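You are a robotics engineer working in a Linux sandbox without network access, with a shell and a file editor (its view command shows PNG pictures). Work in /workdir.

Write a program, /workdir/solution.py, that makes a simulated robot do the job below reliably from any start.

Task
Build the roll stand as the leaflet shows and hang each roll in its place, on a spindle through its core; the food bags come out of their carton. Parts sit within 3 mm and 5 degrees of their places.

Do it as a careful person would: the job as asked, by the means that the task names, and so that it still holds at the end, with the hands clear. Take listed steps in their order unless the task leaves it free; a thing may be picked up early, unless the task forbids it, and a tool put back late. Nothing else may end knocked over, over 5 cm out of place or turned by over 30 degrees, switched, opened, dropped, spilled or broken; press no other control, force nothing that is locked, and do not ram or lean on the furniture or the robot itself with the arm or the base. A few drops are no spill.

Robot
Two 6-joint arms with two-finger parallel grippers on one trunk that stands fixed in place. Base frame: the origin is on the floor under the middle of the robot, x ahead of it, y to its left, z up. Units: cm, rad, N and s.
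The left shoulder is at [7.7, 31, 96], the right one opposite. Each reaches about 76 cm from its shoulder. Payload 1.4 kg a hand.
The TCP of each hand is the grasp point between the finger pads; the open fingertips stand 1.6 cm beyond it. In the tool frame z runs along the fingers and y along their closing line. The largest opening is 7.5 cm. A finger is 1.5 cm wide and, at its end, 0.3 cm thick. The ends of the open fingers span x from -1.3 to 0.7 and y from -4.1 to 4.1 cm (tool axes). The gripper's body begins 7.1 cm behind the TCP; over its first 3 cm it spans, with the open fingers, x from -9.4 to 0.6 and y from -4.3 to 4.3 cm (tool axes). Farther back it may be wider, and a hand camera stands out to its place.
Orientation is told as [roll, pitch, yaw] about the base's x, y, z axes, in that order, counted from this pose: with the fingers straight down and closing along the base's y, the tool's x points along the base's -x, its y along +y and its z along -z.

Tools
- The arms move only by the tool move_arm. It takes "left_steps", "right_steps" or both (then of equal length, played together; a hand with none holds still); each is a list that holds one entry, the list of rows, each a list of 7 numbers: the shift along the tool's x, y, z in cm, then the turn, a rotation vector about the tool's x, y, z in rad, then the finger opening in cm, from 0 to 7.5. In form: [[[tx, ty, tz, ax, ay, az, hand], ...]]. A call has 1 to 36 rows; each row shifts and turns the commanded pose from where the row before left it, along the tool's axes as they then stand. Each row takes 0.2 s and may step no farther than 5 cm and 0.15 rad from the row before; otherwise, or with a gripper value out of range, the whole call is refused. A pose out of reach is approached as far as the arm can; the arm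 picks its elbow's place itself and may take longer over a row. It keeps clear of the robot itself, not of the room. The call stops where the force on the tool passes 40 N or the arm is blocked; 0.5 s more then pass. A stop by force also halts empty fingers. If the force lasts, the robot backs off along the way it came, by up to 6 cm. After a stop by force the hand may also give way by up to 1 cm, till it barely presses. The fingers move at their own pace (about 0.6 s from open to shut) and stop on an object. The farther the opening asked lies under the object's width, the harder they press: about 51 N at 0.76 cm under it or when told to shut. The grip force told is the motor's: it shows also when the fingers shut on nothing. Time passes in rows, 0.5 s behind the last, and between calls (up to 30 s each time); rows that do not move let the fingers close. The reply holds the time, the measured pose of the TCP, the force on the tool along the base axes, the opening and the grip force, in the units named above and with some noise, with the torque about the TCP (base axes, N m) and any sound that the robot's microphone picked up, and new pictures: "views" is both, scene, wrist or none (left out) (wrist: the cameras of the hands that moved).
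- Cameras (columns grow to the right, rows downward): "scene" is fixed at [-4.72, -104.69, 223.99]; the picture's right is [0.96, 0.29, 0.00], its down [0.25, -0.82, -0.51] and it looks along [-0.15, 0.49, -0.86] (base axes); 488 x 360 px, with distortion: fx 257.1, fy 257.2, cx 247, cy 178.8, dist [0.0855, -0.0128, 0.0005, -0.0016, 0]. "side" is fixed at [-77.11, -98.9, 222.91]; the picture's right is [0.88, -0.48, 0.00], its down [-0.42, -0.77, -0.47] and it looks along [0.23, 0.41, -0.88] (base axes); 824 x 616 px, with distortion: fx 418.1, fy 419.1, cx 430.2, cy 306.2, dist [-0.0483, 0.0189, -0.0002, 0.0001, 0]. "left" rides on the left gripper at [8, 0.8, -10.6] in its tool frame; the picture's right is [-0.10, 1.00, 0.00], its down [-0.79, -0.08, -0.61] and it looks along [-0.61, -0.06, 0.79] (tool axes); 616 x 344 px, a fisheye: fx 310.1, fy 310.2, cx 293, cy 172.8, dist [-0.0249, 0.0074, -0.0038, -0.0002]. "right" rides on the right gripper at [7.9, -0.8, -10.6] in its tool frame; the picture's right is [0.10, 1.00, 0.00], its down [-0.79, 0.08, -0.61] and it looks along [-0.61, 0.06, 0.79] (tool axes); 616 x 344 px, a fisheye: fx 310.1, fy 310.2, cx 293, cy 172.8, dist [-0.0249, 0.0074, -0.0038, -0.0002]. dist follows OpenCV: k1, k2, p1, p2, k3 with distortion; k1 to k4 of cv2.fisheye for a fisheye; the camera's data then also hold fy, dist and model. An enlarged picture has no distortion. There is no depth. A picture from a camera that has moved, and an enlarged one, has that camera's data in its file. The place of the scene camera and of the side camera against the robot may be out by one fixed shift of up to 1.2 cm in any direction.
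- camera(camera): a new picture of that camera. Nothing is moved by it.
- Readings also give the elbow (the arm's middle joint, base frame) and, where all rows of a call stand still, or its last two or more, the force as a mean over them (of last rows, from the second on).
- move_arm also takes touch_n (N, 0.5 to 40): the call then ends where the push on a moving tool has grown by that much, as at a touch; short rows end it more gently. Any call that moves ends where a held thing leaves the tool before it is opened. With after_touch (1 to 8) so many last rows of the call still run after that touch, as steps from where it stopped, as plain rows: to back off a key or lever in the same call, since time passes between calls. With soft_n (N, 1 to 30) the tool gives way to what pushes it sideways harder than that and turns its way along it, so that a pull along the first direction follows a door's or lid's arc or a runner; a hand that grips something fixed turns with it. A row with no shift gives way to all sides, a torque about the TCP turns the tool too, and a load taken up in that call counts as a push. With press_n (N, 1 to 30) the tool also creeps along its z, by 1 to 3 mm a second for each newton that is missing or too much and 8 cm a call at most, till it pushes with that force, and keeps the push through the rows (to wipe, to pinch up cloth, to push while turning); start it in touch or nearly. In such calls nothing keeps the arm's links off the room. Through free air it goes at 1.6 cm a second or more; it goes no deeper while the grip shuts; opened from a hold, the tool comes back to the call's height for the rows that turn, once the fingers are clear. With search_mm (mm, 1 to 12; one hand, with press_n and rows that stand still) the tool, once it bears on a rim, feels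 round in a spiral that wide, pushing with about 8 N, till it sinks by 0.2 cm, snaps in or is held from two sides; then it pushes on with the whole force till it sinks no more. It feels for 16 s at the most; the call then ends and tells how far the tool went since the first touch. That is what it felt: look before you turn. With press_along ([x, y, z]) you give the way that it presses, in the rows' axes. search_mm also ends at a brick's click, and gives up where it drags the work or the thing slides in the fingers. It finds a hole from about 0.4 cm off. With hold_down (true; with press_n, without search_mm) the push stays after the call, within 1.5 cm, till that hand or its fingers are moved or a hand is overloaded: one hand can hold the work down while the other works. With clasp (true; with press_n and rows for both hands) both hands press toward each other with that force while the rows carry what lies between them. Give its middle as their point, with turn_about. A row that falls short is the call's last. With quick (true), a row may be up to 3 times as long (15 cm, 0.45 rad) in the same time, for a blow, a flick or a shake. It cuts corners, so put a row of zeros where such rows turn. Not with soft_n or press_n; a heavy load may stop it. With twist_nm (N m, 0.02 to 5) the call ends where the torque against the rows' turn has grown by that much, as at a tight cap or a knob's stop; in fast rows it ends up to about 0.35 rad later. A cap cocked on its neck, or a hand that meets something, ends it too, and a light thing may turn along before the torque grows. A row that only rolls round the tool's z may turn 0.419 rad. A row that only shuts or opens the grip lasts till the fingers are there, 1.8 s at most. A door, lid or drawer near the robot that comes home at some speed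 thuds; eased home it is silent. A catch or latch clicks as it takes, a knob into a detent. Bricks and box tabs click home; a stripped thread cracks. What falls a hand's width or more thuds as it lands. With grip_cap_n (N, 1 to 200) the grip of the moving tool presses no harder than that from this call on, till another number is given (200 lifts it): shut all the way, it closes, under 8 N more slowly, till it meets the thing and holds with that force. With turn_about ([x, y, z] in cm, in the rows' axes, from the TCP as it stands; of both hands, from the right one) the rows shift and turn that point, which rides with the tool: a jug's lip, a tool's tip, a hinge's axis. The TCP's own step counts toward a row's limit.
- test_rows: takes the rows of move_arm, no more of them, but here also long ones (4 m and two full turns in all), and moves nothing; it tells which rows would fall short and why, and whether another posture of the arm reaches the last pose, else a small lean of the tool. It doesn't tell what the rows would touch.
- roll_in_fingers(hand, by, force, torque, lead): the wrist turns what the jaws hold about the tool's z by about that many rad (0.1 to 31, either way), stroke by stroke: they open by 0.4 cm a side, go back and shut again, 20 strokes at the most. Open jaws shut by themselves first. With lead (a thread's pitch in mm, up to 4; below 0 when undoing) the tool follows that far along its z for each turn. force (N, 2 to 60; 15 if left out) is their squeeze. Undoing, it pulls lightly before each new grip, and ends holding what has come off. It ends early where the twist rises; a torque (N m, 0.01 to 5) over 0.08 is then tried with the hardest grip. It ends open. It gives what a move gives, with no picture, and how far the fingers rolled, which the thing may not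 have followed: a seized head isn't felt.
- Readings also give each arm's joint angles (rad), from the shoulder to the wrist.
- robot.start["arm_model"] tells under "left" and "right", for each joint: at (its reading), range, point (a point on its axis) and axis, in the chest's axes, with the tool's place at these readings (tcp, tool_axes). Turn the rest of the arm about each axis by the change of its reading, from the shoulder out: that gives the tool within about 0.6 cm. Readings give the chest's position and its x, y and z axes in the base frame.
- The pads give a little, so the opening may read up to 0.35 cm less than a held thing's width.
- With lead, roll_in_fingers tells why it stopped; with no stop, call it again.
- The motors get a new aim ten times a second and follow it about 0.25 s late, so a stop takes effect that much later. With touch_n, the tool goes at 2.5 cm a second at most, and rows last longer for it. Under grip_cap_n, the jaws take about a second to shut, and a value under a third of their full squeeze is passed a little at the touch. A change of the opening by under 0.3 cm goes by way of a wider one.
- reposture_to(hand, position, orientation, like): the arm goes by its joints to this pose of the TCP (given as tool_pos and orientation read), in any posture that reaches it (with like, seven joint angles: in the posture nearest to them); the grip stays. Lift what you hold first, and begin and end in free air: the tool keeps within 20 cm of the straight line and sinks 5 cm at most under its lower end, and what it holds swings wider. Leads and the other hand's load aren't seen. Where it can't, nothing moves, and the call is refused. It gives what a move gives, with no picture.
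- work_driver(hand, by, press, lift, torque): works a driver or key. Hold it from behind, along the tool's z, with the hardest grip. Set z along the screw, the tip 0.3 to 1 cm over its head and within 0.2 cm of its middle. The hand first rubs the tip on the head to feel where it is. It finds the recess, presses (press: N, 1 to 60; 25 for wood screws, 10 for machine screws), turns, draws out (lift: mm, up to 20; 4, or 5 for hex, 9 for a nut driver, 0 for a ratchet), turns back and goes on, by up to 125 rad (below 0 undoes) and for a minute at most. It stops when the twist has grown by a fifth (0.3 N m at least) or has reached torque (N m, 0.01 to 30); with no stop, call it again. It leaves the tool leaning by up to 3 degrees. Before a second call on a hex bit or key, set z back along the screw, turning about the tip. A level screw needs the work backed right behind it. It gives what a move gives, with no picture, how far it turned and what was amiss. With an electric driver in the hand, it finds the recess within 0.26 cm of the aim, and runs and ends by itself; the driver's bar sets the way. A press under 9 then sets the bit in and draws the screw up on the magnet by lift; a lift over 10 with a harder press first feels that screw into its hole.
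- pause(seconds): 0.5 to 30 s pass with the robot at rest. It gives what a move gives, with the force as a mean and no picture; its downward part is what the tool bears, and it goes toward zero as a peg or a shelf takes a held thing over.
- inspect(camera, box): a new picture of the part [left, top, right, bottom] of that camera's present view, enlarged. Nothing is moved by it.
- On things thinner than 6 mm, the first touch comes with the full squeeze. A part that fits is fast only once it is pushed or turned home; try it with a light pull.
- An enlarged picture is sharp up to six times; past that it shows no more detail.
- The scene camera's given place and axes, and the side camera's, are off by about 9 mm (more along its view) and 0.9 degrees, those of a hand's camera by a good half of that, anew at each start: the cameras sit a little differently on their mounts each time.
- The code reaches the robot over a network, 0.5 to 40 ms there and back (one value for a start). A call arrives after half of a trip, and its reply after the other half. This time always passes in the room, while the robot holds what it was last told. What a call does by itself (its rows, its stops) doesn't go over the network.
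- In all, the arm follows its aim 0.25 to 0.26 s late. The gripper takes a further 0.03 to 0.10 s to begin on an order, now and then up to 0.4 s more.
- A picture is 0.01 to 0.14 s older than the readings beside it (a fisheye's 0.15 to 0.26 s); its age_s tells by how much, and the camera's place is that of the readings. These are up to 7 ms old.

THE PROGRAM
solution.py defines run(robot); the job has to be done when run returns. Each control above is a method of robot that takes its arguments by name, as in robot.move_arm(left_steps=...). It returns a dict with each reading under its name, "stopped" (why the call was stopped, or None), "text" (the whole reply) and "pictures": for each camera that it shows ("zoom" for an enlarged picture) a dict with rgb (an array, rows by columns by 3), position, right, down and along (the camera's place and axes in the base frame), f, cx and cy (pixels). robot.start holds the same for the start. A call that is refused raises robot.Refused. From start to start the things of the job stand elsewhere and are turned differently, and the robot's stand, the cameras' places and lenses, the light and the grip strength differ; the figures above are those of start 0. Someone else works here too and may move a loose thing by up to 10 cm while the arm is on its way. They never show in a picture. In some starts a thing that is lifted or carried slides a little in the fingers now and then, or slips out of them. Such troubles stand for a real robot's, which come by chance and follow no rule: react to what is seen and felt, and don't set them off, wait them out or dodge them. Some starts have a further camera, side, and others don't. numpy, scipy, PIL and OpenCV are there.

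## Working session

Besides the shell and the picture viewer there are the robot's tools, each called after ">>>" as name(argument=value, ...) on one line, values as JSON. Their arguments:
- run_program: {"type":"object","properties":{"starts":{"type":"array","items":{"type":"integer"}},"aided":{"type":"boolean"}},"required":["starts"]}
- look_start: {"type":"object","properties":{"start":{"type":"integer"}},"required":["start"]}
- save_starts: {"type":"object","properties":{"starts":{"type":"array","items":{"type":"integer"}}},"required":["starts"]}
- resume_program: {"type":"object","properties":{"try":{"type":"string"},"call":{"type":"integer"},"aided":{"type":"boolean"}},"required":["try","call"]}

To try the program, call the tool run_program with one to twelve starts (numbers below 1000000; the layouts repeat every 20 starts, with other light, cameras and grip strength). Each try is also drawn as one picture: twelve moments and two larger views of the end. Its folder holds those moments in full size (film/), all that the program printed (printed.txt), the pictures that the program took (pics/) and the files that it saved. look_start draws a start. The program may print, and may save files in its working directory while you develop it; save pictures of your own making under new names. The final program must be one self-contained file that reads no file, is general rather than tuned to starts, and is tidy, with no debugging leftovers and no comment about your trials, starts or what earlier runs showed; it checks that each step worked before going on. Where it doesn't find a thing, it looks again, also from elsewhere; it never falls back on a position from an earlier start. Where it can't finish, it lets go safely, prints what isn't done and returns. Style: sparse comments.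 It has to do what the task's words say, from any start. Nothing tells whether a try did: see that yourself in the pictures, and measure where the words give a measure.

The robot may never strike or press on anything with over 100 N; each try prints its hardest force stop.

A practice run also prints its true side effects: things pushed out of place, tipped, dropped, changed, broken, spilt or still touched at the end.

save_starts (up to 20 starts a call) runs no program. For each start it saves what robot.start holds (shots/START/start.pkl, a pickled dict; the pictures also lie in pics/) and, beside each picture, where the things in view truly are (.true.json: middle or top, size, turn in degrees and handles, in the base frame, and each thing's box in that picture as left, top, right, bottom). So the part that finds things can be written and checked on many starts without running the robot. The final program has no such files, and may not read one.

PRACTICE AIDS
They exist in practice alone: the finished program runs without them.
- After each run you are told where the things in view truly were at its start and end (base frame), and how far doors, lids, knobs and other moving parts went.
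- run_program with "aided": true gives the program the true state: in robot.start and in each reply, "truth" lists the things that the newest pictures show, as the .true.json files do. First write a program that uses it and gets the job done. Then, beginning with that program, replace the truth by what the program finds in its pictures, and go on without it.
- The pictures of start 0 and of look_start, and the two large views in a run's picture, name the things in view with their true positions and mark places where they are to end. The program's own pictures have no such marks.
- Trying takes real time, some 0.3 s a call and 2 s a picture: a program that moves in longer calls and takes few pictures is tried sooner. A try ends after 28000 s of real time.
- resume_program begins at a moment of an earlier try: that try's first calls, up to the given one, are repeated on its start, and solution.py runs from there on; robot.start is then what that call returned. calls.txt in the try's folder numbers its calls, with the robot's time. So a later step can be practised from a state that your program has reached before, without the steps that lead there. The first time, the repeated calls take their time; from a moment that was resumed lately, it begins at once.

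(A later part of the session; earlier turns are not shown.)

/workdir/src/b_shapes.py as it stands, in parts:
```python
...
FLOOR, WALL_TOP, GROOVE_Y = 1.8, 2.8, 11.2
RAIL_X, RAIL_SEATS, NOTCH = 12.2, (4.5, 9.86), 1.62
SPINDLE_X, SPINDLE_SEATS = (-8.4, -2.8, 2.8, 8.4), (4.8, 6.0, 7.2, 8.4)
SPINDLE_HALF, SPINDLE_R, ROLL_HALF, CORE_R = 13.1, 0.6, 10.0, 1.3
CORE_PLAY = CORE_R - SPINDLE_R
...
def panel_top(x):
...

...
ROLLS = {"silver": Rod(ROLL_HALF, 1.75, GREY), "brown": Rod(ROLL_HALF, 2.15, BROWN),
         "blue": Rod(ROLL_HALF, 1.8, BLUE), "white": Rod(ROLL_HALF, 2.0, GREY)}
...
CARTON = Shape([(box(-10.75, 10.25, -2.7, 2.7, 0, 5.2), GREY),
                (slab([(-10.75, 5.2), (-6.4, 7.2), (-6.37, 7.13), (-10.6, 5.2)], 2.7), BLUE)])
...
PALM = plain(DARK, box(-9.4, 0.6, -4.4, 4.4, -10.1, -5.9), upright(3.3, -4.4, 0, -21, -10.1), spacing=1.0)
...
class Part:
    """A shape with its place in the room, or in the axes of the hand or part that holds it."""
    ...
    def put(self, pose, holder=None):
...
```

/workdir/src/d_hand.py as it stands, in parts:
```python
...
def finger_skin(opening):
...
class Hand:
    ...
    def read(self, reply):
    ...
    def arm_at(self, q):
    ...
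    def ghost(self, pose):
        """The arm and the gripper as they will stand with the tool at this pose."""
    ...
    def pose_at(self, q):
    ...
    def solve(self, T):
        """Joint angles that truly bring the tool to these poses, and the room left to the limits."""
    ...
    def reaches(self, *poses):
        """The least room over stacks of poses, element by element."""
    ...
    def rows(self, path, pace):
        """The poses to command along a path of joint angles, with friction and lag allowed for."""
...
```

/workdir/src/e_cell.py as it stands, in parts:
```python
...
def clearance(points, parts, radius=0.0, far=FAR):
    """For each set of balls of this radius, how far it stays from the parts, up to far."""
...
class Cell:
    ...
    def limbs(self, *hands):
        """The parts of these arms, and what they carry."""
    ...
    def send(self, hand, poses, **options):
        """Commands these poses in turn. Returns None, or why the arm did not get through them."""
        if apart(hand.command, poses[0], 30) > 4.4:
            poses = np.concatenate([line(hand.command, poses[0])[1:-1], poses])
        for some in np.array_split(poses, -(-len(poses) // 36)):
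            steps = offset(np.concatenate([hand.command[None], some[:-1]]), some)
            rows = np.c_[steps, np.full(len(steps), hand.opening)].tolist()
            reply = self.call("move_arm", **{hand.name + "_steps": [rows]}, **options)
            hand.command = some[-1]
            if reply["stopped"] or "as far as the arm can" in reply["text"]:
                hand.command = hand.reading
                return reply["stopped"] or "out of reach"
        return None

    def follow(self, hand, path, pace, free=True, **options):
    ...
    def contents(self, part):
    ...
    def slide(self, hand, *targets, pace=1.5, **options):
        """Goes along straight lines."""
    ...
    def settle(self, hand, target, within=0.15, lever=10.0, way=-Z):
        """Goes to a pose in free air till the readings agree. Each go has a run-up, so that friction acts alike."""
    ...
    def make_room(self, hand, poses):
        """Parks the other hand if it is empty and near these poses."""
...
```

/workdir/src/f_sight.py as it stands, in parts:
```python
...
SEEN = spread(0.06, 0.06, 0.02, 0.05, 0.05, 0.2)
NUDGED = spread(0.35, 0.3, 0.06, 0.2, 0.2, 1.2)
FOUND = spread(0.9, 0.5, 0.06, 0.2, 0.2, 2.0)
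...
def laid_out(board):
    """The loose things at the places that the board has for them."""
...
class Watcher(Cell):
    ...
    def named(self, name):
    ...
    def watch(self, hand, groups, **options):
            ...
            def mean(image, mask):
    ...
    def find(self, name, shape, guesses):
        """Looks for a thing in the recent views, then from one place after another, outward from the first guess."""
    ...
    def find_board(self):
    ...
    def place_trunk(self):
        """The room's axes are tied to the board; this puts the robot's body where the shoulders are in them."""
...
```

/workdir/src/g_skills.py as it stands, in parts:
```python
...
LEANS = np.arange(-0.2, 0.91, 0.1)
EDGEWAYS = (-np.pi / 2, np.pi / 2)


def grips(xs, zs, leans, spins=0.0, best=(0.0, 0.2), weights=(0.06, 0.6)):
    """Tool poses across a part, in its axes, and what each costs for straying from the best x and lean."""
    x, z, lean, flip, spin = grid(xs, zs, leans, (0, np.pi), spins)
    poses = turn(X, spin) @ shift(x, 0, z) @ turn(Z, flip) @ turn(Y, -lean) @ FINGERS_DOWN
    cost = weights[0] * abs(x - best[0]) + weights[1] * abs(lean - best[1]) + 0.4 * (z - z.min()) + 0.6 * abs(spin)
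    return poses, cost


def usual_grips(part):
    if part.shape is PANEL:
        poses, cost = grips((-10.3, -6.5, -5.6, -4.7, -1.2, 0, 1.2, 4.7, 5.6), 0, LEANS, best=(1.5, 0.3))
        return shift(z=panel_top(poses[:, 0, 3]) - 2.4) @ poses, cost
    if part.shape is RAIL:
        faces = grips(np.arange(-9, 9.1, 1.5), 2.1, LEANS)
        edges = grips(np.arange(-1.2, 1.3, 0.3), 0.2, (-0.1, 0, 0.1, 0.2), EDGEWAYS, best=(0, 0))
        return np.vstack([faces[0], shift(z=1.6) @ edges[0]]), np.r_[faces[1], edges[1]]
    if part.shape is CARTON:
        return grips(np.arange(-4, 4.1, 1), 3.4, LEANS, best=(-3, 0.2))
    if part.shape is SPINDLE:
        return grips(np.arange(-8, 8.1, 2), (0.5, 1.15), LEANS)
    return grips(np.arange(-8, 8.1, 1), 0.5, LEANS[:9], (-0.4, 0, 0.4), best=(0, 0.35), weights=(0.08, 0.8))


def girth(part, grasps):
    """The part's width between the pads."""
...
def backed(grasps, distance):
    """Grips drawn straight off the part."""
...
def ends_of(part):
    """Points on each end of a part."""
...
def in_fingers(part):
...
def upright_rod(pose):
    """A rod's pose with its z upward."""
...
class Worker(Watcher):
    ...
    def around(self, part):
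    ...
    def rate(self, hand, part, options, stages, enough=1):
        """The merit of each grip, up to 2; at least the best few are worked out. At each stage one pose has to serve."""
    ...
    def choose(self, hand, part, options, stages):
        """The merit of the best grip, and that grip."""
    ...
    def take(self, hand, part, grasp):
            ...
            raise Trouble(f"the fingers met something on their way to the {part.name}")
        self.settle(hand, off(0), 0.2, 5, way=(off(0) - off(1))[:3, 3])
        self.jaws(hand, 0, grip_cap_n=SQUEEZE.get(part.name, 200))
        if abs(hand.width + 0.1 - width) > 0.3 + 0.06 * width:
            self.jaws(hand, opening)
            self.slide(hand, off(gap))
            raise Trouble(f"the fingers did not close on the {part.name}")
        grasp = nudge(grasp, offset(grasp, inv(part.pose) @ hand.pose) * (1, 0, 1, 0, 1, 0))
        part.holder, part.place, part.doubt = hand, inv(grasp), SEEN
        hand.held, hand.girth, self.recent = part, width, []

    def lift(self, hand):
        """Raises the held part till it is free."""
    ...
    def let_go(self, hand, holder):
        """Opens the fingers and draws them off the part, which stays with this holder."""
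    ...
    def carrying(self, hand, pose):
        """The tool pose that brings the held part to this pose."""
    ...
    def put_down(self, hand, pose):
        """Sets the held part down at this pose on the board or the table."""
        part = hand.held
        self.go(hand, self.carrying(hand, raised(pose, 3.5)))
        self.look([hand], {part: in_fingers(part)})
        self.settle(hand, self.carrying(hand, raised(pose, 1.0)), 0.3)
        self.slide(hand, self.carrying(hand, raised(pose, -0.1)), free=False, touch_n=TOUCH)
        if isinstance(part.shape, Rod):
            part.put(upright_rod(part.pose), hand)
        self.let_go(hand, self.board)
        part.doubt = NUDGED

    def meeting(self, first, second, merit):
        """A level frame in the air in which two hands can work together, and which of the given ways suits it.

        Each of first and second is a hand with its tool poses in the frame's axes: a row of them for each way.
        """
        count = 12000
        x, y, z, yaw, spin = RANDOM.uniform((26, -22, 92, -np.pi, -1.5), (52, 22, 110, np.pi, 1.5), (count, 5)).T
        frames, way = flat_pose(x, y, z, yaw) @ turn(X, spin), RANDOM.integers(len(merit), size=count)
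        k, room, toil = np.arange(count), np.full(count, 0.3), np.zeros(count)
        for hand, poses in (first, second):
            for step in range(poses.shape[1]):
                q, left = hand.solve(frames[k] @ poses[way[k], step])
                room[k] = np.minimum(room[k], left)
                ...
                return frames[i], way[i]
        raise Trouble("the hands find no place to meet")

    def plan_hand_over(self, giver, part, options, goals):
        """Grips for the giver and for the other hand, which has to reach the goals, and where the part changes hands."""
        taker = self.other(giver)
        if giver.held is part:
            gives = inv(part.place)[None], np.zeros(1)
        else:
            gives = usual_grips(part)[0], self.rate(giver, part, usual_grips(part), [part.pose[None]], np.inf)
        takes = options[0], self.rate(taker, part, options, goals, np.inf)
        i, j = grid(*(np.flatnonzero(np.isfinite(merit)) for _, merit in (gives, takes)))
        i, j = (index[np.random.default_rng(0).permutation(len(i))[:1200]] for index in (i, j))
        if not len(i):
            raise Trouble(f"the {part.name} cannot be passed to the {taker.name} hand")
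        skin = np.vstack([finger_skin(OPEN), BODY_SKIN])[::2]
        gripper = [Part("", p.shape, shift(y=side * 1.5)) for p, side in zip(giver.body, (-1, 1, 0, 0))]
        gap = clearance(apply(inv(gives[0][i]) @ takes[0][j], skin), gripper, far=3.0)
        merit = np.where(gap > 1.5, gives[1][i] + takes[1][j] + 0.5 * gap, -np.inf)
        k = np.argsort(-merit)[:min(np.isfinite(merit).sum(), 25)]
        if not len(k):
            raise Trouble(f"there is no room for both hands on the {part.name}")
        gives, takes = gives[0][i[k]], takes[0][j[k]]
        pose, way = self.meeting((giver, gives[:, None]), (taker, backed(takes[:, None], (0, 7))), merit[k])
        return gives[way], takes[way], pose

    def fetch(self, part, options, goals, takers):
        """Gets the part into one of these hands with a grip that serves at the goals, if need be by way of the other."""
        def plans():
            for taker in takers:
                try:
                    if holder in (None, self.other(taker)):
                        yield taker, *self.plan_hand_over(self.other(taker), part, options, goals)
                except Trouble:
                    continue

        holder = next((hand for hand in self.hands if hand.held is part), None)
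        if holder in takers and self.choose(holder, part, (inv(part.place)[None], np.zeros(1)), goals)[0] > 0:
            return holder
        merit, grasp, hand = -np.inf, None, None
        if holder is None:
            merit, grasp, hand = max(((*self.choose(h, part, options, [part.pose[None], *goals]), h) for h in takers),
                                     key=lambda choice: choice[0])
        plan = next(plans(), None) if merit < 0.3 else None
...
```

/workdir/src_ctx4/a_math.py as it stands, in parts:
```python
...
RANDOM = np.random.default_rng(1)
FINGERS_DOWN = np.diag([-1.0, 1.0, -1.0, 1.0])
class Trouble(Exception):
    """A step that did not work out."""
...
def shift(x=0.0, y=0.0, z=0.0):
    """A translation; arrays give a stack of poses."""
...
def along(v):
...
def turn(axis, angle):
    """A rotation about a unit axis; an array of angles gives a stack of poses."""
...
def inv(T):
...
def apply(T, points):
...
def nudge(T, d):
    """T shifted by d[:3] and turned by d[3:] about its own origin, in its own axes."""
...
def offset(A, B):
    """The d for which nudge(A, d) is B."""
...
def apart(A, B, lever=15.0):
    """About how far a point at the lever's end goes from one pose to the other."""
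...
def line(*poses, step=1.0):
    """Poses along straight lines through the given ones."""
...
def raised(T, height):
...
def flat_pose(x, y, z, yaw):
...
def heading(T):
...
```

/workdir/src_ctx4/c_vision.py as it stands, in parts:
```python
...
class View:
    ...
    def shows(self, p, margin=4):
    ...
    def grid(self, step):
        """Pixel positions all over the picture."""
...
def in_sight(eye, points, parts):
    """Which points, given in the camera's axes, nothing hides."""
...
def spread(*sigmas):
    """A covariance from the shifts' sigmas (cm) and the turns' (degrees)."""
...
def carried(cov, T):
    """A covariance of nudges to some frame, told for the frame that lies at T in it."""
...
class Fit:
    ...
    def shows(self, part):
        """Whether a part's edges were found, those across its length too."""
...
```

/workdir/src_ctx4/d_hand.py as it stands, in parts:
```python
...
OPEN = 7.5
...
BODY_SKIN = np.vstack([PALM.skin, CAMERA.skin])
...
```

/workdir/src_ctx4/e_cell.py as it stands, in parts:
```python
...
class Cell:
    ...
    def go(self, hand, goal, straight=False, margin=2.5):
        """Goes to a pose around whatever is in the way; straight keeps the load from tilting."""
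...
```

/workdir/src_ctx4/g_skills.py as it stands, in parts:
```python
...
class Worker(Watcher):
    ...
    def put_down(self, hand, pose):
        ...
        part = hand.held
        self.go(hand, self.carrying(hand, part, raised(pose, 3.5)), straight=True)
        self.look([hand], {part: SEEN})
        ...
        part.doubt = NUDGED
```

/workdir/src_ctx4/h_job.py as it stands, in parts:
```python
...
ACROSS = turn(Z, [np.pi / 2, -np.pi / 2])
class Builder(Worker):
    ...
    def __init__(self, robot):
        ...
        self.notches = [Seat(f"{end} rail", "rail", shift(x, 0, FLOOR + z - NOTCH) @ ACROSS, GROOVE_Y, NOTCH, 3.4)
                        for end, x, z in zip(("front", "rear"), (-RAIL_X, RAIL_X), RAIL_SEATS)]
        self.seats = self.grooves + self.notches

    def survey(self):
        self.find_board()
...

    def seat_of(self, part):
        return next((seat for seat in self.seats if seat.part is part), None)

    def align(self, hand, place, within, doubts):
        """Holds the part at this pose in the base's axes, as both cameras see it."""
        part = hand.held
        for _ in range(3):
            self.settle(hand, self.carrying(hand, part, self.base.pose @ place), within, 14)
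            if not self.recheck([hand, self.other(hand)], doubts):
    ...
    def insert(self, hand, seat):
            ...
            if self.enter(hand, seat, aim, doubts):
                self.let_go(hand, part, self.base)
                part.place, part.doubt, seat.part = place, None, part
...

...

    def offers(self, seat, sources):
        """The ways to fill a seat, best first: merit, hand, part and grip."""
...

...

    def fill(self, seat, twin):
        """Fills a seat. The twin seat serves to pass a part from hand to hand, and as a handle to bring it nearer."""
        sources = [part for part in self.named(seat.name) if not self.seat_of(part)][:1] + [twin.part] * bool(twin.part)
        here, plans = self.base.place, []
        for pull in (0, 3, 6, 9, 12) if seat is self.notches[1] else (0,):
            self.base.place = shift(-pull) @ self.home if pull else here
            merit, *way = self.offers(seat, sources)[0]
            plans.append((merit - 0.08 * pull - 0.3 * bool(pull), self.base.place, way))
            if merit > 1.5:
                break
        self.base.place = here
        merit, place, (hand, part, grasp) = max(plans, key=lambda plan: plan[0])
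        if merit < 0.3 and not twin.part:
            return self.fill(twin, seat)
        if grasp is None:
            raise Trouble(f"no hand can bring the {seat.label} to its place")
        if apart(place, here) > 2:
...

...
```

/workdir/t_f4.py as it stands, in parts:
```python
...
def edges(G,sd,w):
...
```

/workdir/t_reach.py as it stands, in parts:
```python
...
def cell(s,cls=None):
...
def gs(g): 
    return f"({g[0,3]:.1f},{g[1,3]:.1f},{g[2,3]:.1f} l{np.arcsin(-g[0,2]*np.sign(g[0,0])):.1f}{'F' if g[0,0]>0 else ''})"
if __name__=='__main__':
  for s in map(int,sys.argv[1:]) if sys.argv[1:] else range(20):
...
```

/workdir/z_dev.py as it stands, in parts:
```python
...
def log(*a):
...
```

```bash
cd /workdir && python3 - <<'E'
p='src/g_skills.py';s=open(p).read()
i=s.index("    def plan_hand_over(")
s=s[:i]+'''    def plan_hand_over(self, giver, part, options, goals):
        """The merit and the steps of passing a part to the other hand, which has to reach the goals with it."""
        taker = self.other(giver)
        if giver.held is part:
            gives = inv(part.place)[None], np.full(1, 2.0)
        else:
            gives = usual_grips(part)[0], self.rate(giver, part, usual_grips(part), [part.pose[None]], np.inf)
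        takes = options[0], self.rate(taker, part, options, goals, np.inf)
        pairs = np.column_stack(grid(*(np.flatnonzero(np.isfinite(merit)) for _, merit in (gives, takes))))
        if taker.held or not len(pairs):
            return NO_WAY
        i, j = RANDOM.permutation(pairs)[:1200].T
        gripper = [Part("", p.shape, shift(y=side * 1.5)) for p, side in zip(giver.body, (-1, 1, 0, 0))]
        skin = np.vstack([finger_skin(OPEN), BODY_SKIN])[::2]
        gap = clearance(apply(inv(gives[0][i]) @ takes[0][j], skin), gripper, far=3.0)
        merit = np.where(gap > 1.5, 0.5 * (gives[1][i] - 2) + takes[1][j] + 0.4 * (gap - 3), -np.inf)
        k = np.argsort(-merit)[:min(np.isfinite(merit).sum(), 25)]
        gives, takes = gives[0][i[k]], takes[0][j[k]]
        found = len(k) and self.meeting((giver, gives[:, None]), (taker, backed(takes[:, None], (0, 7))), merit[k])
        if not found:
            return NO_WAY
        pose, way = found
        return merit[k[way]] - 0.4, [(giver, gives[way], None)] * (not giver.held) + [(taker, takes[way], pose)]

    def plan(self, part, options, goals, takers):
        """The best way to get a part into one of these hands with a grip that serves at the goals: merit and steps."""
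        if part.holder in self.hands:
            if part.holder in takers and self.choose(part.holder, part, (inv(part.place)[None], np.zeros(1)), goals)[0] > 0:
                return 2.0, []
            return self.plan_hand_over(part.holder, part, options, goals) if self.other(part.holder) in takers else NO_WAY
        ways = [NO_WAY]
        for hand in takers:
            merit, grasp = self.choose(hand, part, options, [part.pose[None], *goals])
            ways.append((merit, [(hand, grasp, None)]))
        if best_of(ways)[0] < 0.6:
            ways += [self.plan_hand_over(self.other(hand), part, options, goals) for hand in takers]
        return best_of(ways)

    def fetch(self, part, steps):
        """Each step is a hand, its grip, and where the other hand is to offer the part if that has it."""
        if steps is None:
            raise Trouble(f"no hand can bring the {part.name} to its place")
        for hand, grasp, pose in steps:
            giver = self.other(hand)
            if pose is None:
                self.take(hand, part, grasp)
                self.lift(hand)
            else:
                self.go(giver, self.carrying(giver, pose))
                self.take(hand, part, grasp)
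                self.let_go(giver, hand)
        return part.holder
'''
s=s.replace('''        raise Trouble("the hands find no place to meet")
''','''        return None
''')
s=s.replace('''        """A level frame in the air in which two hands can work together, and which of the given ways suits it.
''','''        """A level frame in the air in which two hands can work together and which of their ways suits it, or None.
''')
s=s.replace('''EDGEWAYS = (-np.pi / 2, np.pi / 2)
''','''EDGEWAYS = (-np.pi / 2, np.pi / 2)
NO_WAY = -np.inf, None


def best_of(ways):
    return max(ways, key=lambda way: way[0])
''')
s=s.replace("LEANS, best=(1.5, 0.3))","LEANS, best=(1.5, 0.3), weights=(0.08, 0.6))")
s=s.replace("np.r_[faces[1], edges[1]]","np.r_[faces[1], edges[1] - 0.8]")
s=s.replace("return grips(np.arange(-8, 8.1, 2), (0.5, 1.15), LEANS)","return grips(np.arange(-4, 4.1, 2), (0.4, 1.15), LEANS, (-0.4, 0, 0.4))")
s=s.replace("grips(np.arange(-8, 8.1, 1), 0.5, LEANS[:9], (-0.4, 0, 0.4), best=(0, 0.35), weights=(0.08, 0.8))","grips(np.arange(-8, 8.1, 1), 0.3, LEANS[:10], (-0.4, 0, 0.4), best=(0, 0.35), weights=(0.08, 0.8))")
s=s.replace('''        part.holder, part.place, part.doubt = hand, inv(grasp), SEEN
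''','''        part.holder, part.place, part.doubt = hand, inv(grasp), SEEN
''')
open(p,'w').write(s)

p='src/h_job.py';s=open(p).read()
i=s.index("    def survey(self)");j=s.index("    def seat_of(")
s=s[:i]+s[j:]
s=s.replace("self.seats = self.grooves + self.notches","self.seats, self.base = self.grooves + self.notches, None")
s=s.replace('''for end, x, z in zip(("front", "rear"), (-RAIL_X, RAIL_X), RAIL_SEATS)]''','''for end, x, z in zip(("rear", "front"), (RAIL_X, -RAIL_X), RAIL_SEATS[::-1])]''')
s=s.replace("self.carrying(hand, part, ","self.carrying(hand, ").replace(", straight=True)",")")
s=s.replace("self.let_go(hand, part, self.base)","self.let_go(hand, self.base)")
s=s.replace('''        tools = self.carrying(hand, self.base.pose @ seat.places)
        place = seat.places[hand.reaches(tools, raised(tools, seat.depth + 3)).argmax()]
''','''        place = seat.places[self.ease(hand, part, self.base.pose @ seat.places, inv(part.place)).argmax()]
''')
i=s.index("    def offers(")
s=s[:i]+'''    def fill(self, seat, twin):
        """Fills a seat. If no hand gets a part there, the twin seat is filled first and the other hand takes it from there."""
        parts = [hand.held for hand in self.hands if hand.held in self.named(seat.name)]
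        ways = []
        for part in parts or self.named(seat.name):
            merit, steps = self.plan(part, usual_grips(part), [self.base.pose @ seat.places], self.hands)
            ways.append((merit - 0.3 * (part is twin.part), part, steps))
            if ways[-1][0] > 1.2:
                break
        merit, part, steps = best_of(ways)
        if merit < 0.2 and not twin.part and seat in (self.grooves[0], self.notches[0]):
            return self.fill(twin, seat)
        if part is twin.part:
            twin.part = None
        self.insert(self.fetch(part, steps), seat)
'''
open(p,'w').write(s)
E
cat > src/i_rolls.py <<'E'


# ---------------------------------------------------------------- the rolls

SPINS = np.linspace(-1, 1, 21)
IN_CARTON = shift(-5.7, 0, 2.25)
DRAWN = shift(CARTON.low[0] - ROLL_HALF - 1.0, 0, 2.45)
IN_CORE = spread(0.6, 0.12, 0.06, 0, 0.1, 0.5)
IN_SLOTS = spread(0.4, 0.15, 0.3, 0, 1.0, 0.6)


class Berth:
    """Where a roll hangs on its spindle."""

    def __init__(self, name, x, seat):
        self.label, self.name = f"{name} roll", name
        self.places = shift(x, 0, FLOOR + seat + SPINDLE_R - CORE_PLAY) @ ACROSS
        self.depth = panel_top(x + 1) - seat
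        self.part = None

    def spun(self):
        """The hanging roll's poses, turned about its axis."""
        return (self.places[:, None] @ turn(X, SPINS)).reshape(-1, 4, 4)


def end_grips(leans=np.arange(-0.4, 0.91, 0.1), spins=(-0.6, -0.3, 0, 0.3, 0.6)):
    """Grips on a spindle's end, with the fingers leaning toward the other end."""
    poses, cost = grips((-12.3, 12.3), (0.4, 1.15), leans, spins, best=(0, 0.6), weights=(0, 1.0))
    behind = poses[:, 0, 3] * poses[:, 0, 0] > 0
    return poses[behind], cost[behind]


def forward(rod):
    """Turns a held rod's axes so that its x points away from the hand's camera and its z toward the hand."""
    tool = inv(rod.place)
    spin = turn(X, np.arctan2(tool[1, 2], -tool[2, 2]))
    change = spin @ turn(Z, np.pi * (tool[0, 0] > 0))
    rod.place, rod.doubt = rod.place @ change, carried(rod.doubt, change)
    return change


class Hanger(Builder):
    """Threads the rolls on their spindles and hangs them."""

    def __init__(self, robot):
        super().__init__(robot)
        self.berths = [Berth(*item) for item in zip(ROLLS, SPINDLE_X[::-1], SPINDLE_SEATS[::-1])]
        self.axles = {}

    def rest(self, spindle, roll):
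        """Lets the spindle lie on the bottom of the core. Returns how far it is off the roll's middle."""
        x = (inv(roll.pose) @ spindle.pose)[0, 3]
        spindle.put(upright_rod(roll.pose) @ shift(x, 0, -CORE_PLAY), roll)
        return x

    def show(self, hand, near):
        """Goes to a pose near this one at which each camera sees the other hand's load well."""
        other = self.other(hand)
        poses = along(RANDOM.uniform(-13, 13, (900, 3))) @ near
        q, room = hand.solve(poses)
        merit = -0.02 * apart(near, poses)
        for viewer, viewer_at, holder, holder_at in ((hand, poses, other, other.pose), (other, other.pose, hand, poses)):
            p = apply(inv(viewer_at @ viewer.camera.place) @ holder_at @ holder.held.place, holder.held.shape.skin[::5])
            free = in_sight(viewer.camera.pose, p.reshape(-1, 3), self.limbs(viewer)).reshape(p.shape[:2])
            merit += np.log((viewer.lens.shows(p, 10) * free * np.minimum(1, 20 / np.linalg.norm(p, axis=2))).mean(1) + 0.03)
        order = np.argsort(-merit + 99 * (room < 0.05))[:80]
        self.go(hand, poses[order[np.argmax(self.gaps(hand, q[order]) > 3)]])

    def line_up(self, roll, grasp, start):
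        """Holds the roll where the left hand, with this grip, can run a spindle into it from this far off."""
        spins = turn(X, np.linspace(-0.9, 0.9, 7))
        ways = turn(Z, np.pi) @ spins[:, None] @ shift(np.linspace(-start - 2, 0, 4)) @ grasp
        found = self.meeting((self.right, np.tile(inv(roll.place), (7, 1, 1, 1))), (self.left, ways), np.zeros(7))
        if not found:
            raise Trouble(f"the hands find no place to thread the {roll.name} roll")
        self.make_room(self.right, self.carrying(self.right, found[0])[None])
        if self.left.held:
            self.go(self.left, found[0] @ ways[found[1], 0])
        self.go(self.right, self.carrying(self.right, found[0]))
        return turn(Z, np.pi) @ spins[found[1]]

    def run_in(self, roll, spindle, axis):
        """Pushes the held spindle along the core as near to the middle as the fingers allow, and leaves it there."""
        hand = self.left
        sag = along((roll.pose @ axis)[2, :3] * -0.25)
        stops = roll.pose @ axis @ sag @ shift(np.arange(0, -4, -0.05))
        free = clearance(apply(self.carrying(hand, stops), finger_skin(hand.girth + 1.5)), [roll], far=1.0) > 0.2
        end, rested = stops[np.argmax(free)], self.right.pose
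        while apart(spindle.pose, end, 0) > 1.5:
            share = min(1.0, 9.0 / apart(spindle.pose, end, 0))
            target = self.carrying(hand, nudge(end, (1 - share) * offset(end, spindle.pose) * np.eye(6)[0]))
            self.slide(hand, target, pace=0.9, free=False)
            if apart(hand.pose, target, 10) > 1.8 or apart(self.right.pose, rested, 10) > 1.4:
                self.slide(hand, self.carrying(hand, roll.pose @ axis @ shift(-27)), pace=1.0, free=False)
                raise Trouble(f"the spindle does not run into the {roll.name} roll")
        self.slide(hand, self.carrying(hand, end), pace=0.4, free=False)
        self.let_go(hand, roll)
        spindle.doubt = IN_CORE
        return self.rest(spindle, roll)

    def thread(self, roll, spindle):
        left, start = self.left, ROLL_HALF + SPINDLE_HALF + 3.0
        forward(roll), forward(spindle)
        axis = self.line_up(roll, inv(spindle.place), start)
        self.show(left, self.carrying(left, roll.pose @ axis @ shift(8 - start)))
        if not self.recheck(self.hands, {roll: in_fingers(roll), spindle: in_fingers(spindle)}):
            raise Trouble(f"the {roll.name} roll and its spindle do not show in the hands")
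        self.go(left, self.carrying(left, roll.pose @ axis @ shift(-start)))
        for _ in range(3):
            self.settle(left, self.carrying(left, roll.pose @ axis @ shift(-start)), 0.25, 22)
            self.look(self.hands, {roll: roll.doubt, spindle: spindle.doubt + 0.1 * in_fingers(spindle)})
            if np.hypot(*apply(inv(roll.pose) @ spindle.pose, [SPINDLE_HALF, 0, 0])[1:]) < 0.35:
                break
        return self.run_in(roll, spindle, axis)

    def centre(self, roll, spindle):
        """Takes the spindle by the end that stands out, with a slimmer grip, and pushes it on."""
        grasp = end_grips([0.7], [0.0])[0][0]
        axis = self.line_up(roll, grasp, abs(self.rest(spindle, roll)) + 3)
        x = self.rest(spindle, roll)
        spindle.put(along(-CORE_PLAY * Z) @ roll.pose @ shift(x) @ axis, roll)
        self.take(self.left, spindle, grasp)
        return self.run_in(roll, spindle, axis)

    def hang(self, hand, berth):
        roll, observer = hand.held, self.other(hand)
        spindle, = self.contents(roll)
        ease = self.ease(hand, roll, self.base.pose @ berth.spun(), inv(roll.place))
        side, spin = divmod(np.argmax(2 * ease - 0.5 * np.tile(abs(SPINS), 2)), len(SPINS))
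        place, clear = berth.places[side], 2 * CORE_PLAY + berth.depth
        spindle.put(spindle.pose, hand)
        roll.place = roll.place @ turn(X, -SPINS[spin])
        spindle.put(spindle.pose, roll)

        def at(x, z):
            return self.carrying(hand, self.base.pose @ place @ shift(x, 0, z))

        self.go(hand, at(0, clear + 3))
        x, y, z = grid((10, 11.5, 13), (-1, 1), (1, 4))
        self.watch(observer, [apply(self.base.pose @ place, np.c_[s * x, y, z]) for s in (-1, 1)], span=(22, 36), steep=0.6,
                   avoid=hand.ghost(at(0, 0)))
        self.rest(spindle, roll)
        doubts = {roll: in_fingers(roll), spindle: IN_CORE, self.base: NUDGED}
        self.align(hand, raised(place, clear + 1.2), 0.4, doubts)
        for _ in range(5):
            off = self.rest(spindle, roll)
            x = np.clip(-off, -0.45, 0.45)
            if offset(self.base.pose @ place, roll.pose)[2] > clear:
                self.settle(hand, at(x, clear + 0.6), 0.15, way=-0.5 * Z)
            else:
                self.settle(hand, at(x, 2 * CORE_PLAY + 0.4), 0.1, 3, way=-0.4 * Z)
            self.slide(hand, at(x, CORE_PLAY), pace=0.5, free=False)
            off += offset(self.base.pose @ place, roll.pose)[0]
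            spindle.put(self.base.pose @ place @ shift(off, 0, CORE_PLAY), self.base)
            shown = self.recheck([hand, observer], {roll: 0.3 * in_fingers(roll), spindle: IN_SLOTS, self.base: 4 * SEEN})
            ends = apply(inv(self.base.pose @ place) @ spindle.pose, [(-GROOVE_Y, 0, 0), (GROOVE_Y, 0, 0)]) - (0, 0, CORE_PLAY)
            seated = shown and np.abs(ends[:, 1:]).max() < 0.55
            if seated and abs(ends[:, 0].mean()) < 0.14:
                break
            self.slide(hand, raised(hand.pose, CORE_PLAY + 0.5 if seated else clear + 0.5), pace=0.6, free=False)
            if not seated:
                self.rest(spindle, roll)
                self.align(hand, raised(place, clear + 1.2), 0.3, doubts)
        else:
            self.rest(spindle, roll)
            self.slide(hand, raised(hand.pose, clear + 1))
            raise Trouble(f"the spindle of the {berth.label} does not settle in its slots")
        self.settle(hand, at(0, 0.4), 0.08, 2, way=-0.4 * Z)
        self.slide(hand, at(0, 0.05), pace=0.3, free=False)
        self.let_go(hand, self.base)
        roll.place = place @ shift(offset(place, roll.place)[0])
        spindle.place = place @ shift(offset(place, spindle.place)[0], 0, CORE_PLAY)
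        berth.part, self.axles[berth], roll.doubt, spindle.doubt = roll, spindle, None, None

    def draw_grip(self, roll, goals):
        """The merit of the best grip for drawing the roll out of its carton, and that grip."""
        way = line(roll.pose, roll.holder.pose @ DRAWN, raised(roll.holder.pose @ DRAWN, 5), step=3.0)
        obstacles = [part for part in self.around(roll.holder) if part.name not in ("board", "table")]
        if clearance(apply(way, roll.shape.skin), obstacles, far=1.0).min() < 0.4:
            return NO_WAY
        options = grips((-8.2, -7.6), 0.3, LEANS, best=(-7.6, 0.5))
        return self.choose(self.right, roll, options, [roll.pose[None], (roll.holder.pose @ DRAWN)[None], *goals])

    def carton_place(self, carton, roll, goals):
        """The nearest free place on the board at which the roll can be drawn out, and a grip to move the carton there."""
        x, y, yaw = RANDOM.uniform((-6, -42, -1.2), (9, -24, 2.0), (1500, 3)).T
        here, places = carton.place, flat_pose(x, y, 0, yaw)
        obstacles = [part for part in self.around(carton) if part.name not in ("board", "table")]
        gaps = clearance(apply(self.board.pose @ places, carton.shape.skin), obstacles, far=1.5)
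        tools = (self.board.pose @ places)[:, None] @ np.array([roll.place, DRAWN]) @ grips(-7.6, 0.3, 0.3)[0][0]
        places = places[(gaps > 0.9) & (self.right.reaches(tools).min(1) > 0.1)]
        ways = [(-np.inf, None, None)]
        for place in places[np.argsort(apart(here, places, 10))][::3][:40]:
            carton.place = place
            merit = self.draw_grip(roll, goals)[0]
            carton.place = here
            if merit > 0.3:
                stages = [carton.pose[None], (self.board.pose @ place)[None]]
                moving, grasp = self.choose(self.right, carton, usual_grips(carton), stages)
                ways.append((min(merit, moving) - 0.03 * apart(here, place, 10), place, grasp))
        return best_of(ways)[1:]

    def move_carton(self, carton, place, grasp):
        if grasp is None:
            raise Trouble("the carton cannot be moved")
        self.take(self.right, carton, grasp)
        self.lift(self.right)
        self.put_down(self.right, self.board.pose @ place)

    def unpack(self, roll, goals):
        """Draws the roll out of its carton, which is first set where there is room for that."""
        hand, carton = self.right, roll.holder
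        if self.draw_grip(roll, goals)[0] < 0.6:
            self.move_carton(carton, *self.carton_place(carton, roll, goals))
        merit, grasp = self.draw_grip(roll, goals)
        if np.isinf(merit):
            raise Trouble("the food bags cannot be reached in their carton")
        self.take(hand, roll, grasp)
        for _ in range(3):
            self.slide(hand, self.carrying(hand, raised(roll.pose, 0.2)), self.carrying(hand, carton.pose @ DRAWN), pace=0.8)
            self.watch(self.left, ends_of(carton), span=(26, 45))
            if not self.recheck(self.hands, {carton: FOUND}):
                raise Trouble("the carton has gone along with the food bags")
            if offset(carton.pose @ DRAWN, roll.pose)[0] < 0.7:
                return self.lift(hand)
        raise Trouble("the food bags do not come out of their carton")

    def load(self, berth):
        """Brings a roll and a spindle together and hangs them."""
        roll, = self.named(berth.name)
        goals = [self.base.pose @ berth.spun()]
        if roll.holder in self.named("carton"):
            self.unpack(roll, goals)
        if not self.contents(roll):
            free = [self.left.held] if self.left.held in self.named("spindle") else [
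                spindle for spindle in self.named("spindle") if spindle.holder is self.board]
            _, steps, spindle = best_of([(*self.plan(spindle, end_grips(), [], [self.left]), spindle) for spindle in free])
            errands = [(roll, self.plan(roll, usual_grips(roll), goals, [self.right])[1]), (spindle, steps)]
            for part, steps in sorted(errands, key=lambda errand: -len(errand[1] or ())):
                self.fetch(part, steps)
            self.thread(roll, spindle)
        hand = self.fetch(roll, self.plan(roll, usual_grips(roll), goals, [self.right])[1])
        spindle, = self.contents(roll)
        if abs(self.rest(spindle, roll)) > 0.9:
            self.centre(roll, spindle)
        self.hang(hand, berth)
E
cat > src/j_run.py <<'E'


# ---------------------------------------------------------------- the whole job

class Job(Hanger):
    def survey(self):
        self.find_board()
        self.place_trunk()
        for guess in laid_out(self.board):
            self.find(guess.name, guess.shape, [guess.place])
        (self.base,), (carton,) = self.named("base"), self.named("carton")
        if not -0.75 * np.pi < heading(self.base.pose) <= 0.25 * np.pi:
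            self.base.place = self.base.place @ turn(Z, np.pi)
        self.carton_home = carton.place
        white = self.find("white", ROLLS["white"], [carton.place @ IN_CARTON])
        if apart(white.place, carton.place @ IN_CARTON, 5) < 3:
            white.holder, white.place = carton, shift(offset(carton.place @ IN_CARTON, white.place)[0]) @ IN_CARTON

    def step(self):
        """Does the next thing that is to be done; tells whether there was one."""
        for seat, twin in (self.grooves, self.grooves[::-1], self.notches, self.notches[::-1]):
            if not seat.part:
                self.fill(seat, twin)
                return True
        for berth in self.berths:
            if not berth.part:
                self.load(berth)
                return True
        carton, = self.named("carton")
        if apart(carton.place, self.carton_home, 8) > 3:
            stages = [carton.pose[None], (self.board.pose @ self.carton_home)[None]]
            self.move_carton(carton, self.carton_home, self.choose(self.right, carton, usual_grips(carton), stages)[1])
            return True
        return False
E
cat > t_job.py <<'E'
"""dry run: ideal robot, no vision"""
from t_reach import *
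import traceback
class Dry(Job):
    quiet=True
    def send(s,hand,poses,**k):
        hand.command=poses[-1];s.rows+=len(poses);s.calls+=1
        hand.reading=poses[-1];hand.q=hand.chain.solve(hand.reading)[0]
        hand.width=max(hand.opening,s.gw.get(hand,0)) if hand.opening>0 or hand.held else s.want
        if hand.held: hand.width=hand.girth
        for f,side in zip(hand.fingers,(-1,1)): f.place=shift(y=side*hand.width/2)
        hand.place=hand.pose_at(hand.q);hand.arm=hand.arm_at(hand.q);hand.drag*=0
    def follow(s,hand,path,pace,free=True,**k):
        r=hand.rows(path,pace);r[-1]=hand.chain.pose(path[-1]);s.send(hand,r)
    def take(s,hand,part,grasp):
        s.want=float(girth(part,grasp));s.o.append(f"{hand.name[0].upper()}:{part.name[:4]}{gs(grasp)}");super().take(hand,part,grasp)
    def recheck(s,*a): s.looks+=1;return True
    def look(s,*a,**k): s.looks+=1
    def enter(s,hand,seat,place,doubts):
        s.slide(hand,s.carrying(hand,s.base.pose@place));return True
    def run_in(s,*a):
        r=super().run_in(*a);s.o.append(f'off{r:.1f}');return r
    def put_down(s,h,p): s.o.append(f"put{(inv(s.board.pose)@p)[:2,3].round()},{np.degrees(heading(p)):.0f}");super().put_down(h,p)
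if __name__=='__main__':
  for n in map(int,sys.argv[1:]) if sys.argv[1:] else range(20):
    c=cell(n,Dry);c.o=[];c.gw={};c.rows=c.calls=c.looks=0;c.carton_home=c.named('carton')[0].place;t=time.time()
    try:
        for _ in range(14):
            if not c.step(): break
    except Exception as e: c.o.append('\n   !! '+repr(e)+' '+' '.join(f.name+':'+str(f.lineno) for f in traceback.extract_tb(e.__traceback__)[1:]))
    print(n,' '.join(c.o),f'| rows {c.rows} calls {c.calls} looks {c.looks} {time.time()-t:.0f}s',flush=True)
E
python3 t_job.py 0 9
```

```text
0 L:pane(-4.7,0.0,5.4 l0.8) L:pane(1.2,0.0,6.6 l0.4) L:rail(0.0,0.0,2.1 l0.2) R:rail(-4.5,0.0,2.1 l0.2F) L:rail(0.6,-0.2,1.6 l0.0) L:rail(0.0,0.0,2.1 l0.2) R:silv(0.0,0.0,0.3 l0.3) L:spin(-12.3,0.0,0.4 l0.6) 
   !! Trouble('the hands find no place to thread the silver roll') step:27 load:241 thread:104 line_up:75 | rows 792 calls 112 looks 18 18s
9 L:pane(1.2,0.0,6.6 l0.3) L:pane(1.2,0.0,6.6 l0.3) L:pane(1.2,0.0,6.6 l0.3) L:pane(1.2,0.0,6.6 l0.3) L:pane(1.2,0.0,6.6 l0.3) L:pane(1.2,0.0,6.6 l0.3) L:pane(1.2,0.0,6.6 l0.3) L:pane(1.2,0.0,6.6 l0.3) L:pane(1.2,0.0,6.6 l0.3) L:pane(1.2,0.0,6.6 l0.3) L:pane(1.2,0.0,6.6 l0.3) L:pane(1.2,0.0,6.6 l0.3) L:pane(1.2,0.0,6.6 l0.3) L:pane(1.2,0.0,6.6 l0.3) | rows 1310 calls 231 looks 42 16s
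```

```bash
cd /workdir && python3 - <<'E'
p='src/g_skills.py';s=open(p).read()
s=s.replace('''    """Tool poses across a part, in its axes, and what each costs for straying from the best x and lean."""''','''    """Tool poses across a part, in its axes, and what each costs for straying from the best x and lean.

    Both count forward, away from the hand's camera.
    """''')
s=s.replace("poses = turn(X, spin) @ shift(x, 0, z) @ turn(Z, flip) @ turn(Y, -lean) @ FINGERS_DOWN","poses = turn(X, spin) @ turn(Z, flip) @ shift(x, 0, z) @ turn(Y, -lean) @ FINGERS_DOWN")
s=s.replace("LEANS, best=(-3, 0.2))","LEANS, best=(-2, 0.2))")
s=s.replace("best=(0, 0.35), weights=(0.08, 0.8))","best=(-3, 0.4), weights=(0.1, 0.8))")
open(p,'w').write(s)
p='src/h_job.py';s=open(p).read()
i=s.index("    def fill(")
s=s[:i]+'''    def fill(self, seat, relay=None):
        """Fills a seat. If no hand gets a part there, the relay seat is filled and the other hand takes it from there."""
        parts = [part for part in self.named(seat.name) if not self.seat_of(part)]
        ways = [(*NO_WAY, None)]
        for part in [part for part in parts if part.holder in self.hands] or parts + [relay.part] * bool(relay and relay.part):
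            ways.append((*self.plan(part, usual_grips(part), [self.base.pose @ seat.places], self.hands), part))
            if ways[-1][0] > 1.2:
                break
        merit, steps, part = best_of(ways)
        if merit < 0.1 and relay and not relay.part:
            return self.fill(relay)
        if steps is None:
            raise Trouble(f"no hand can bring the {seat.label} to its place")
        self.insert(self.fetch(part, steps), seat)
'''
s=s.replace('''        return next((seat for seat in self.seats if seat.part is part), None)
''','''        return next((seat for seat in self.seats if seat.part is part), None)

    def take(self, hand, part, grasp):
        super().take(hand, part, grasp)
        if self.seat_of(part):
            self.seat_of(part).part = None
''')
open(p,'w').write(s)
p='src/j_run.py';s=open(p).read()
s=s.replace('''        for seat, twin in (self.grooves, self.grooves[::-1], self.notches, self.notches[::-1]):
            if not seat.part:
                self.fill(seat, twin)
''','''        for seat, relay in (self.grooves, (self.grooves[1], None), self.notches, (self.notches[1], None)):
            if not seat.part:
                self.fill(seat, relay)
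''')
open(p,'w').write(s)
p='src/i_rolls.py';s=open(p).read()
s=s.replace('''    poses, cost = grips((-12.3, 12.3), (0.4, 1.15), leans, spins, best=(0, 0.6), weights=(0, 1.0))
    behind = poses[:, 0, 3] * poses[:, 0, 0] > 0
    return poses[behind], cost[behind]
''','''    return grips(-12.3, (0.4, 1.15), leans, spins, best=(0, 0.6), weights=(0, 1.0))
''')
i=s.index("    def line_up(");j=s.index("        while apart(spindle.pose, end, 0)")
s=s[:i]+'''    def line_up(self, roll, grasp, start):
        """Holds the roll where the left hand, with this grip, can run a spindle into it from this far off.

        Returns the spindle's pose in the roll's axes when it is as near to the middle as the hands allow.
        """
        axes, xs = turn(Z, np.pi) @ turn(X, np.linspace(-0.9, 0.9, 7)), np.arange(0, -6, -0.1)
        tools = (roll.pose @ axes[:, None] @ shift(xs) @ grasp).reshape(-1, 4, 4)
        fingers = finger_skin(4 * SPINDLE_R)
        free = clearance(apply(tools, fingers), [roll], far=1.0) > 0.2
        free &= clearance(apply(tools, np.vstack([fingers, PALM.skin])), self.right.body, far=2.5) > 2.1
        stops = xs[free.reshape(len(axes), -1).argmax(1)]
        ways = axes[:, None] @ shift(np.linspace(-start - 2, stops, 4).T) @ grasp
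        found = self.meeting((self.right, np.tile(inv(roll.place), (len(axes), 1, 1, 1))), (self.left, ways), 0.8 * stops)
        if not found:
            raise Trouble(f"the hands find no place to thread the {roll.name} roll")
        pose, way = found
        if self.left.held:
            self.go(self.left, pose @ ways[way, 0])
        self.go(self.right, self.carrying(self.right, pose))
        return axes[way], stops[way]

    def run_in(self, roll, spindle, axis, stop):
        """Pushes the held spindle along the core up to the stop, and leaves it there."""
        hand = self.left
        end, rested = raised(roll.pose @ axis @ shift(stop), -0.2), self.right.pose
'''+s[j:]
s=s.replace("axis = self.line_up(","axis, stop = self.line_up(").replace("self.run_in(roll, spindle, axis)","self.run_in(roll, spindle, axis, stop)")
s=s.replace("Returns the spindle's pose in the roll's axes when it is as near to the middle as the hands allow.","Returns the spindle's axes in the roll's, and how near to the middle the hands let it get.")
s=s.replace('''    spin = turn(X, np.arctan2(tool[1, 2], -tool[2, 2]))
''','''    spin = turn(X, np.arctan2(tool[1, 2], -tool[2, 2]))
''')
s=s.replace("    return change\n","")
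open(p,'w').write(s)
E
python3 t_job.py 0 9
```

```text
0 L:pane(-4.7,0.0,5.4 l0.8) 
   !! AttributeError("'NoneType' object has no attribute 'part'") step:23 fill:113 | rows 119 calls 17 looks 3 1s
9 L:pane(1.2,0.0,6.6 l0.3) 
   !! AttributeError("'NoneType' object has no attribute 'part'") step:23 fill:113 | rows 131 calls 17 looks 3 1s
```

```bash
cd /workdir && python3 - <<'E'
p='src/h_job.py';s=open(p).read()
s=s.replace('''        ways = [(*NO_WAY, None)]
        for part in [part for part in parts if part.holder in self.hands] or parts + [relay.part] * bool(relay and relay.part):
''','''        if relay and relay.part:
            parts.append(relay.part)
        ways = [(*NO_WAY, None)]
        for part in [part for part in parts if part.holder in self.hands] or parts:
''')
open(p,'w').write(s)
E
python3 t_job.py 0 9
```

```text
0 L:pane(-4.7,0.0,5.4 l0.8) L:pane(1.2,0.0,6.6 l0.4) L:rail(0.0,0.0,2.1 l0.2) R:rail(-4.5,0.0,2.1 l0.2F) L:rail(0.6,-0.2,1.6 l0.0) L:rail(0.0,0.0,2.1 l0.2) R:silv(-2.0,0.0,0.3 l0.2) L:spin(-12.3,0.0,0.4 l0.6) off-0.0 R:brow(-3.0,0.0,0.3 l0.4) L:spin(-12.3,0.0,0.4 l0.6) off-0.0 R:blue(-3.0,0.0,0.3 l0.4) L:spin(-12.3,0.0,0.4 l0.6) off-0.0 R:cart(-2.0,0.0,3.4 l0.2) put[  3. -40.],10 R:whit(-8.2,0.0,0.3 l0.3) L:spin(-12.3,0.1,0.4 l0.7) off-0.0 R:cart(-2.0,0.0,3.4 l0.2) put[  0. -41.],0 | rows 2053 calls 276 looks 45 26s
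9 L:pane(1.2,0.0,6.6 l0.3) L:pane(1.2,0.0,6.6 l0.3) L:rail(0.0,0.0,2.1 l0.2) L:rail(0.0,0.0,2.1 l0.2) R:silv(-2.0,0.0,0.3 l0.2) L:spin(-12.3,0.0,0.4 l-0.2) 
   !! Trouble('the hands find no place to thread the silver roll') step:27 load:243 thread:106 line_up:80 | rows 548 calls 82 looks 14 11s
```

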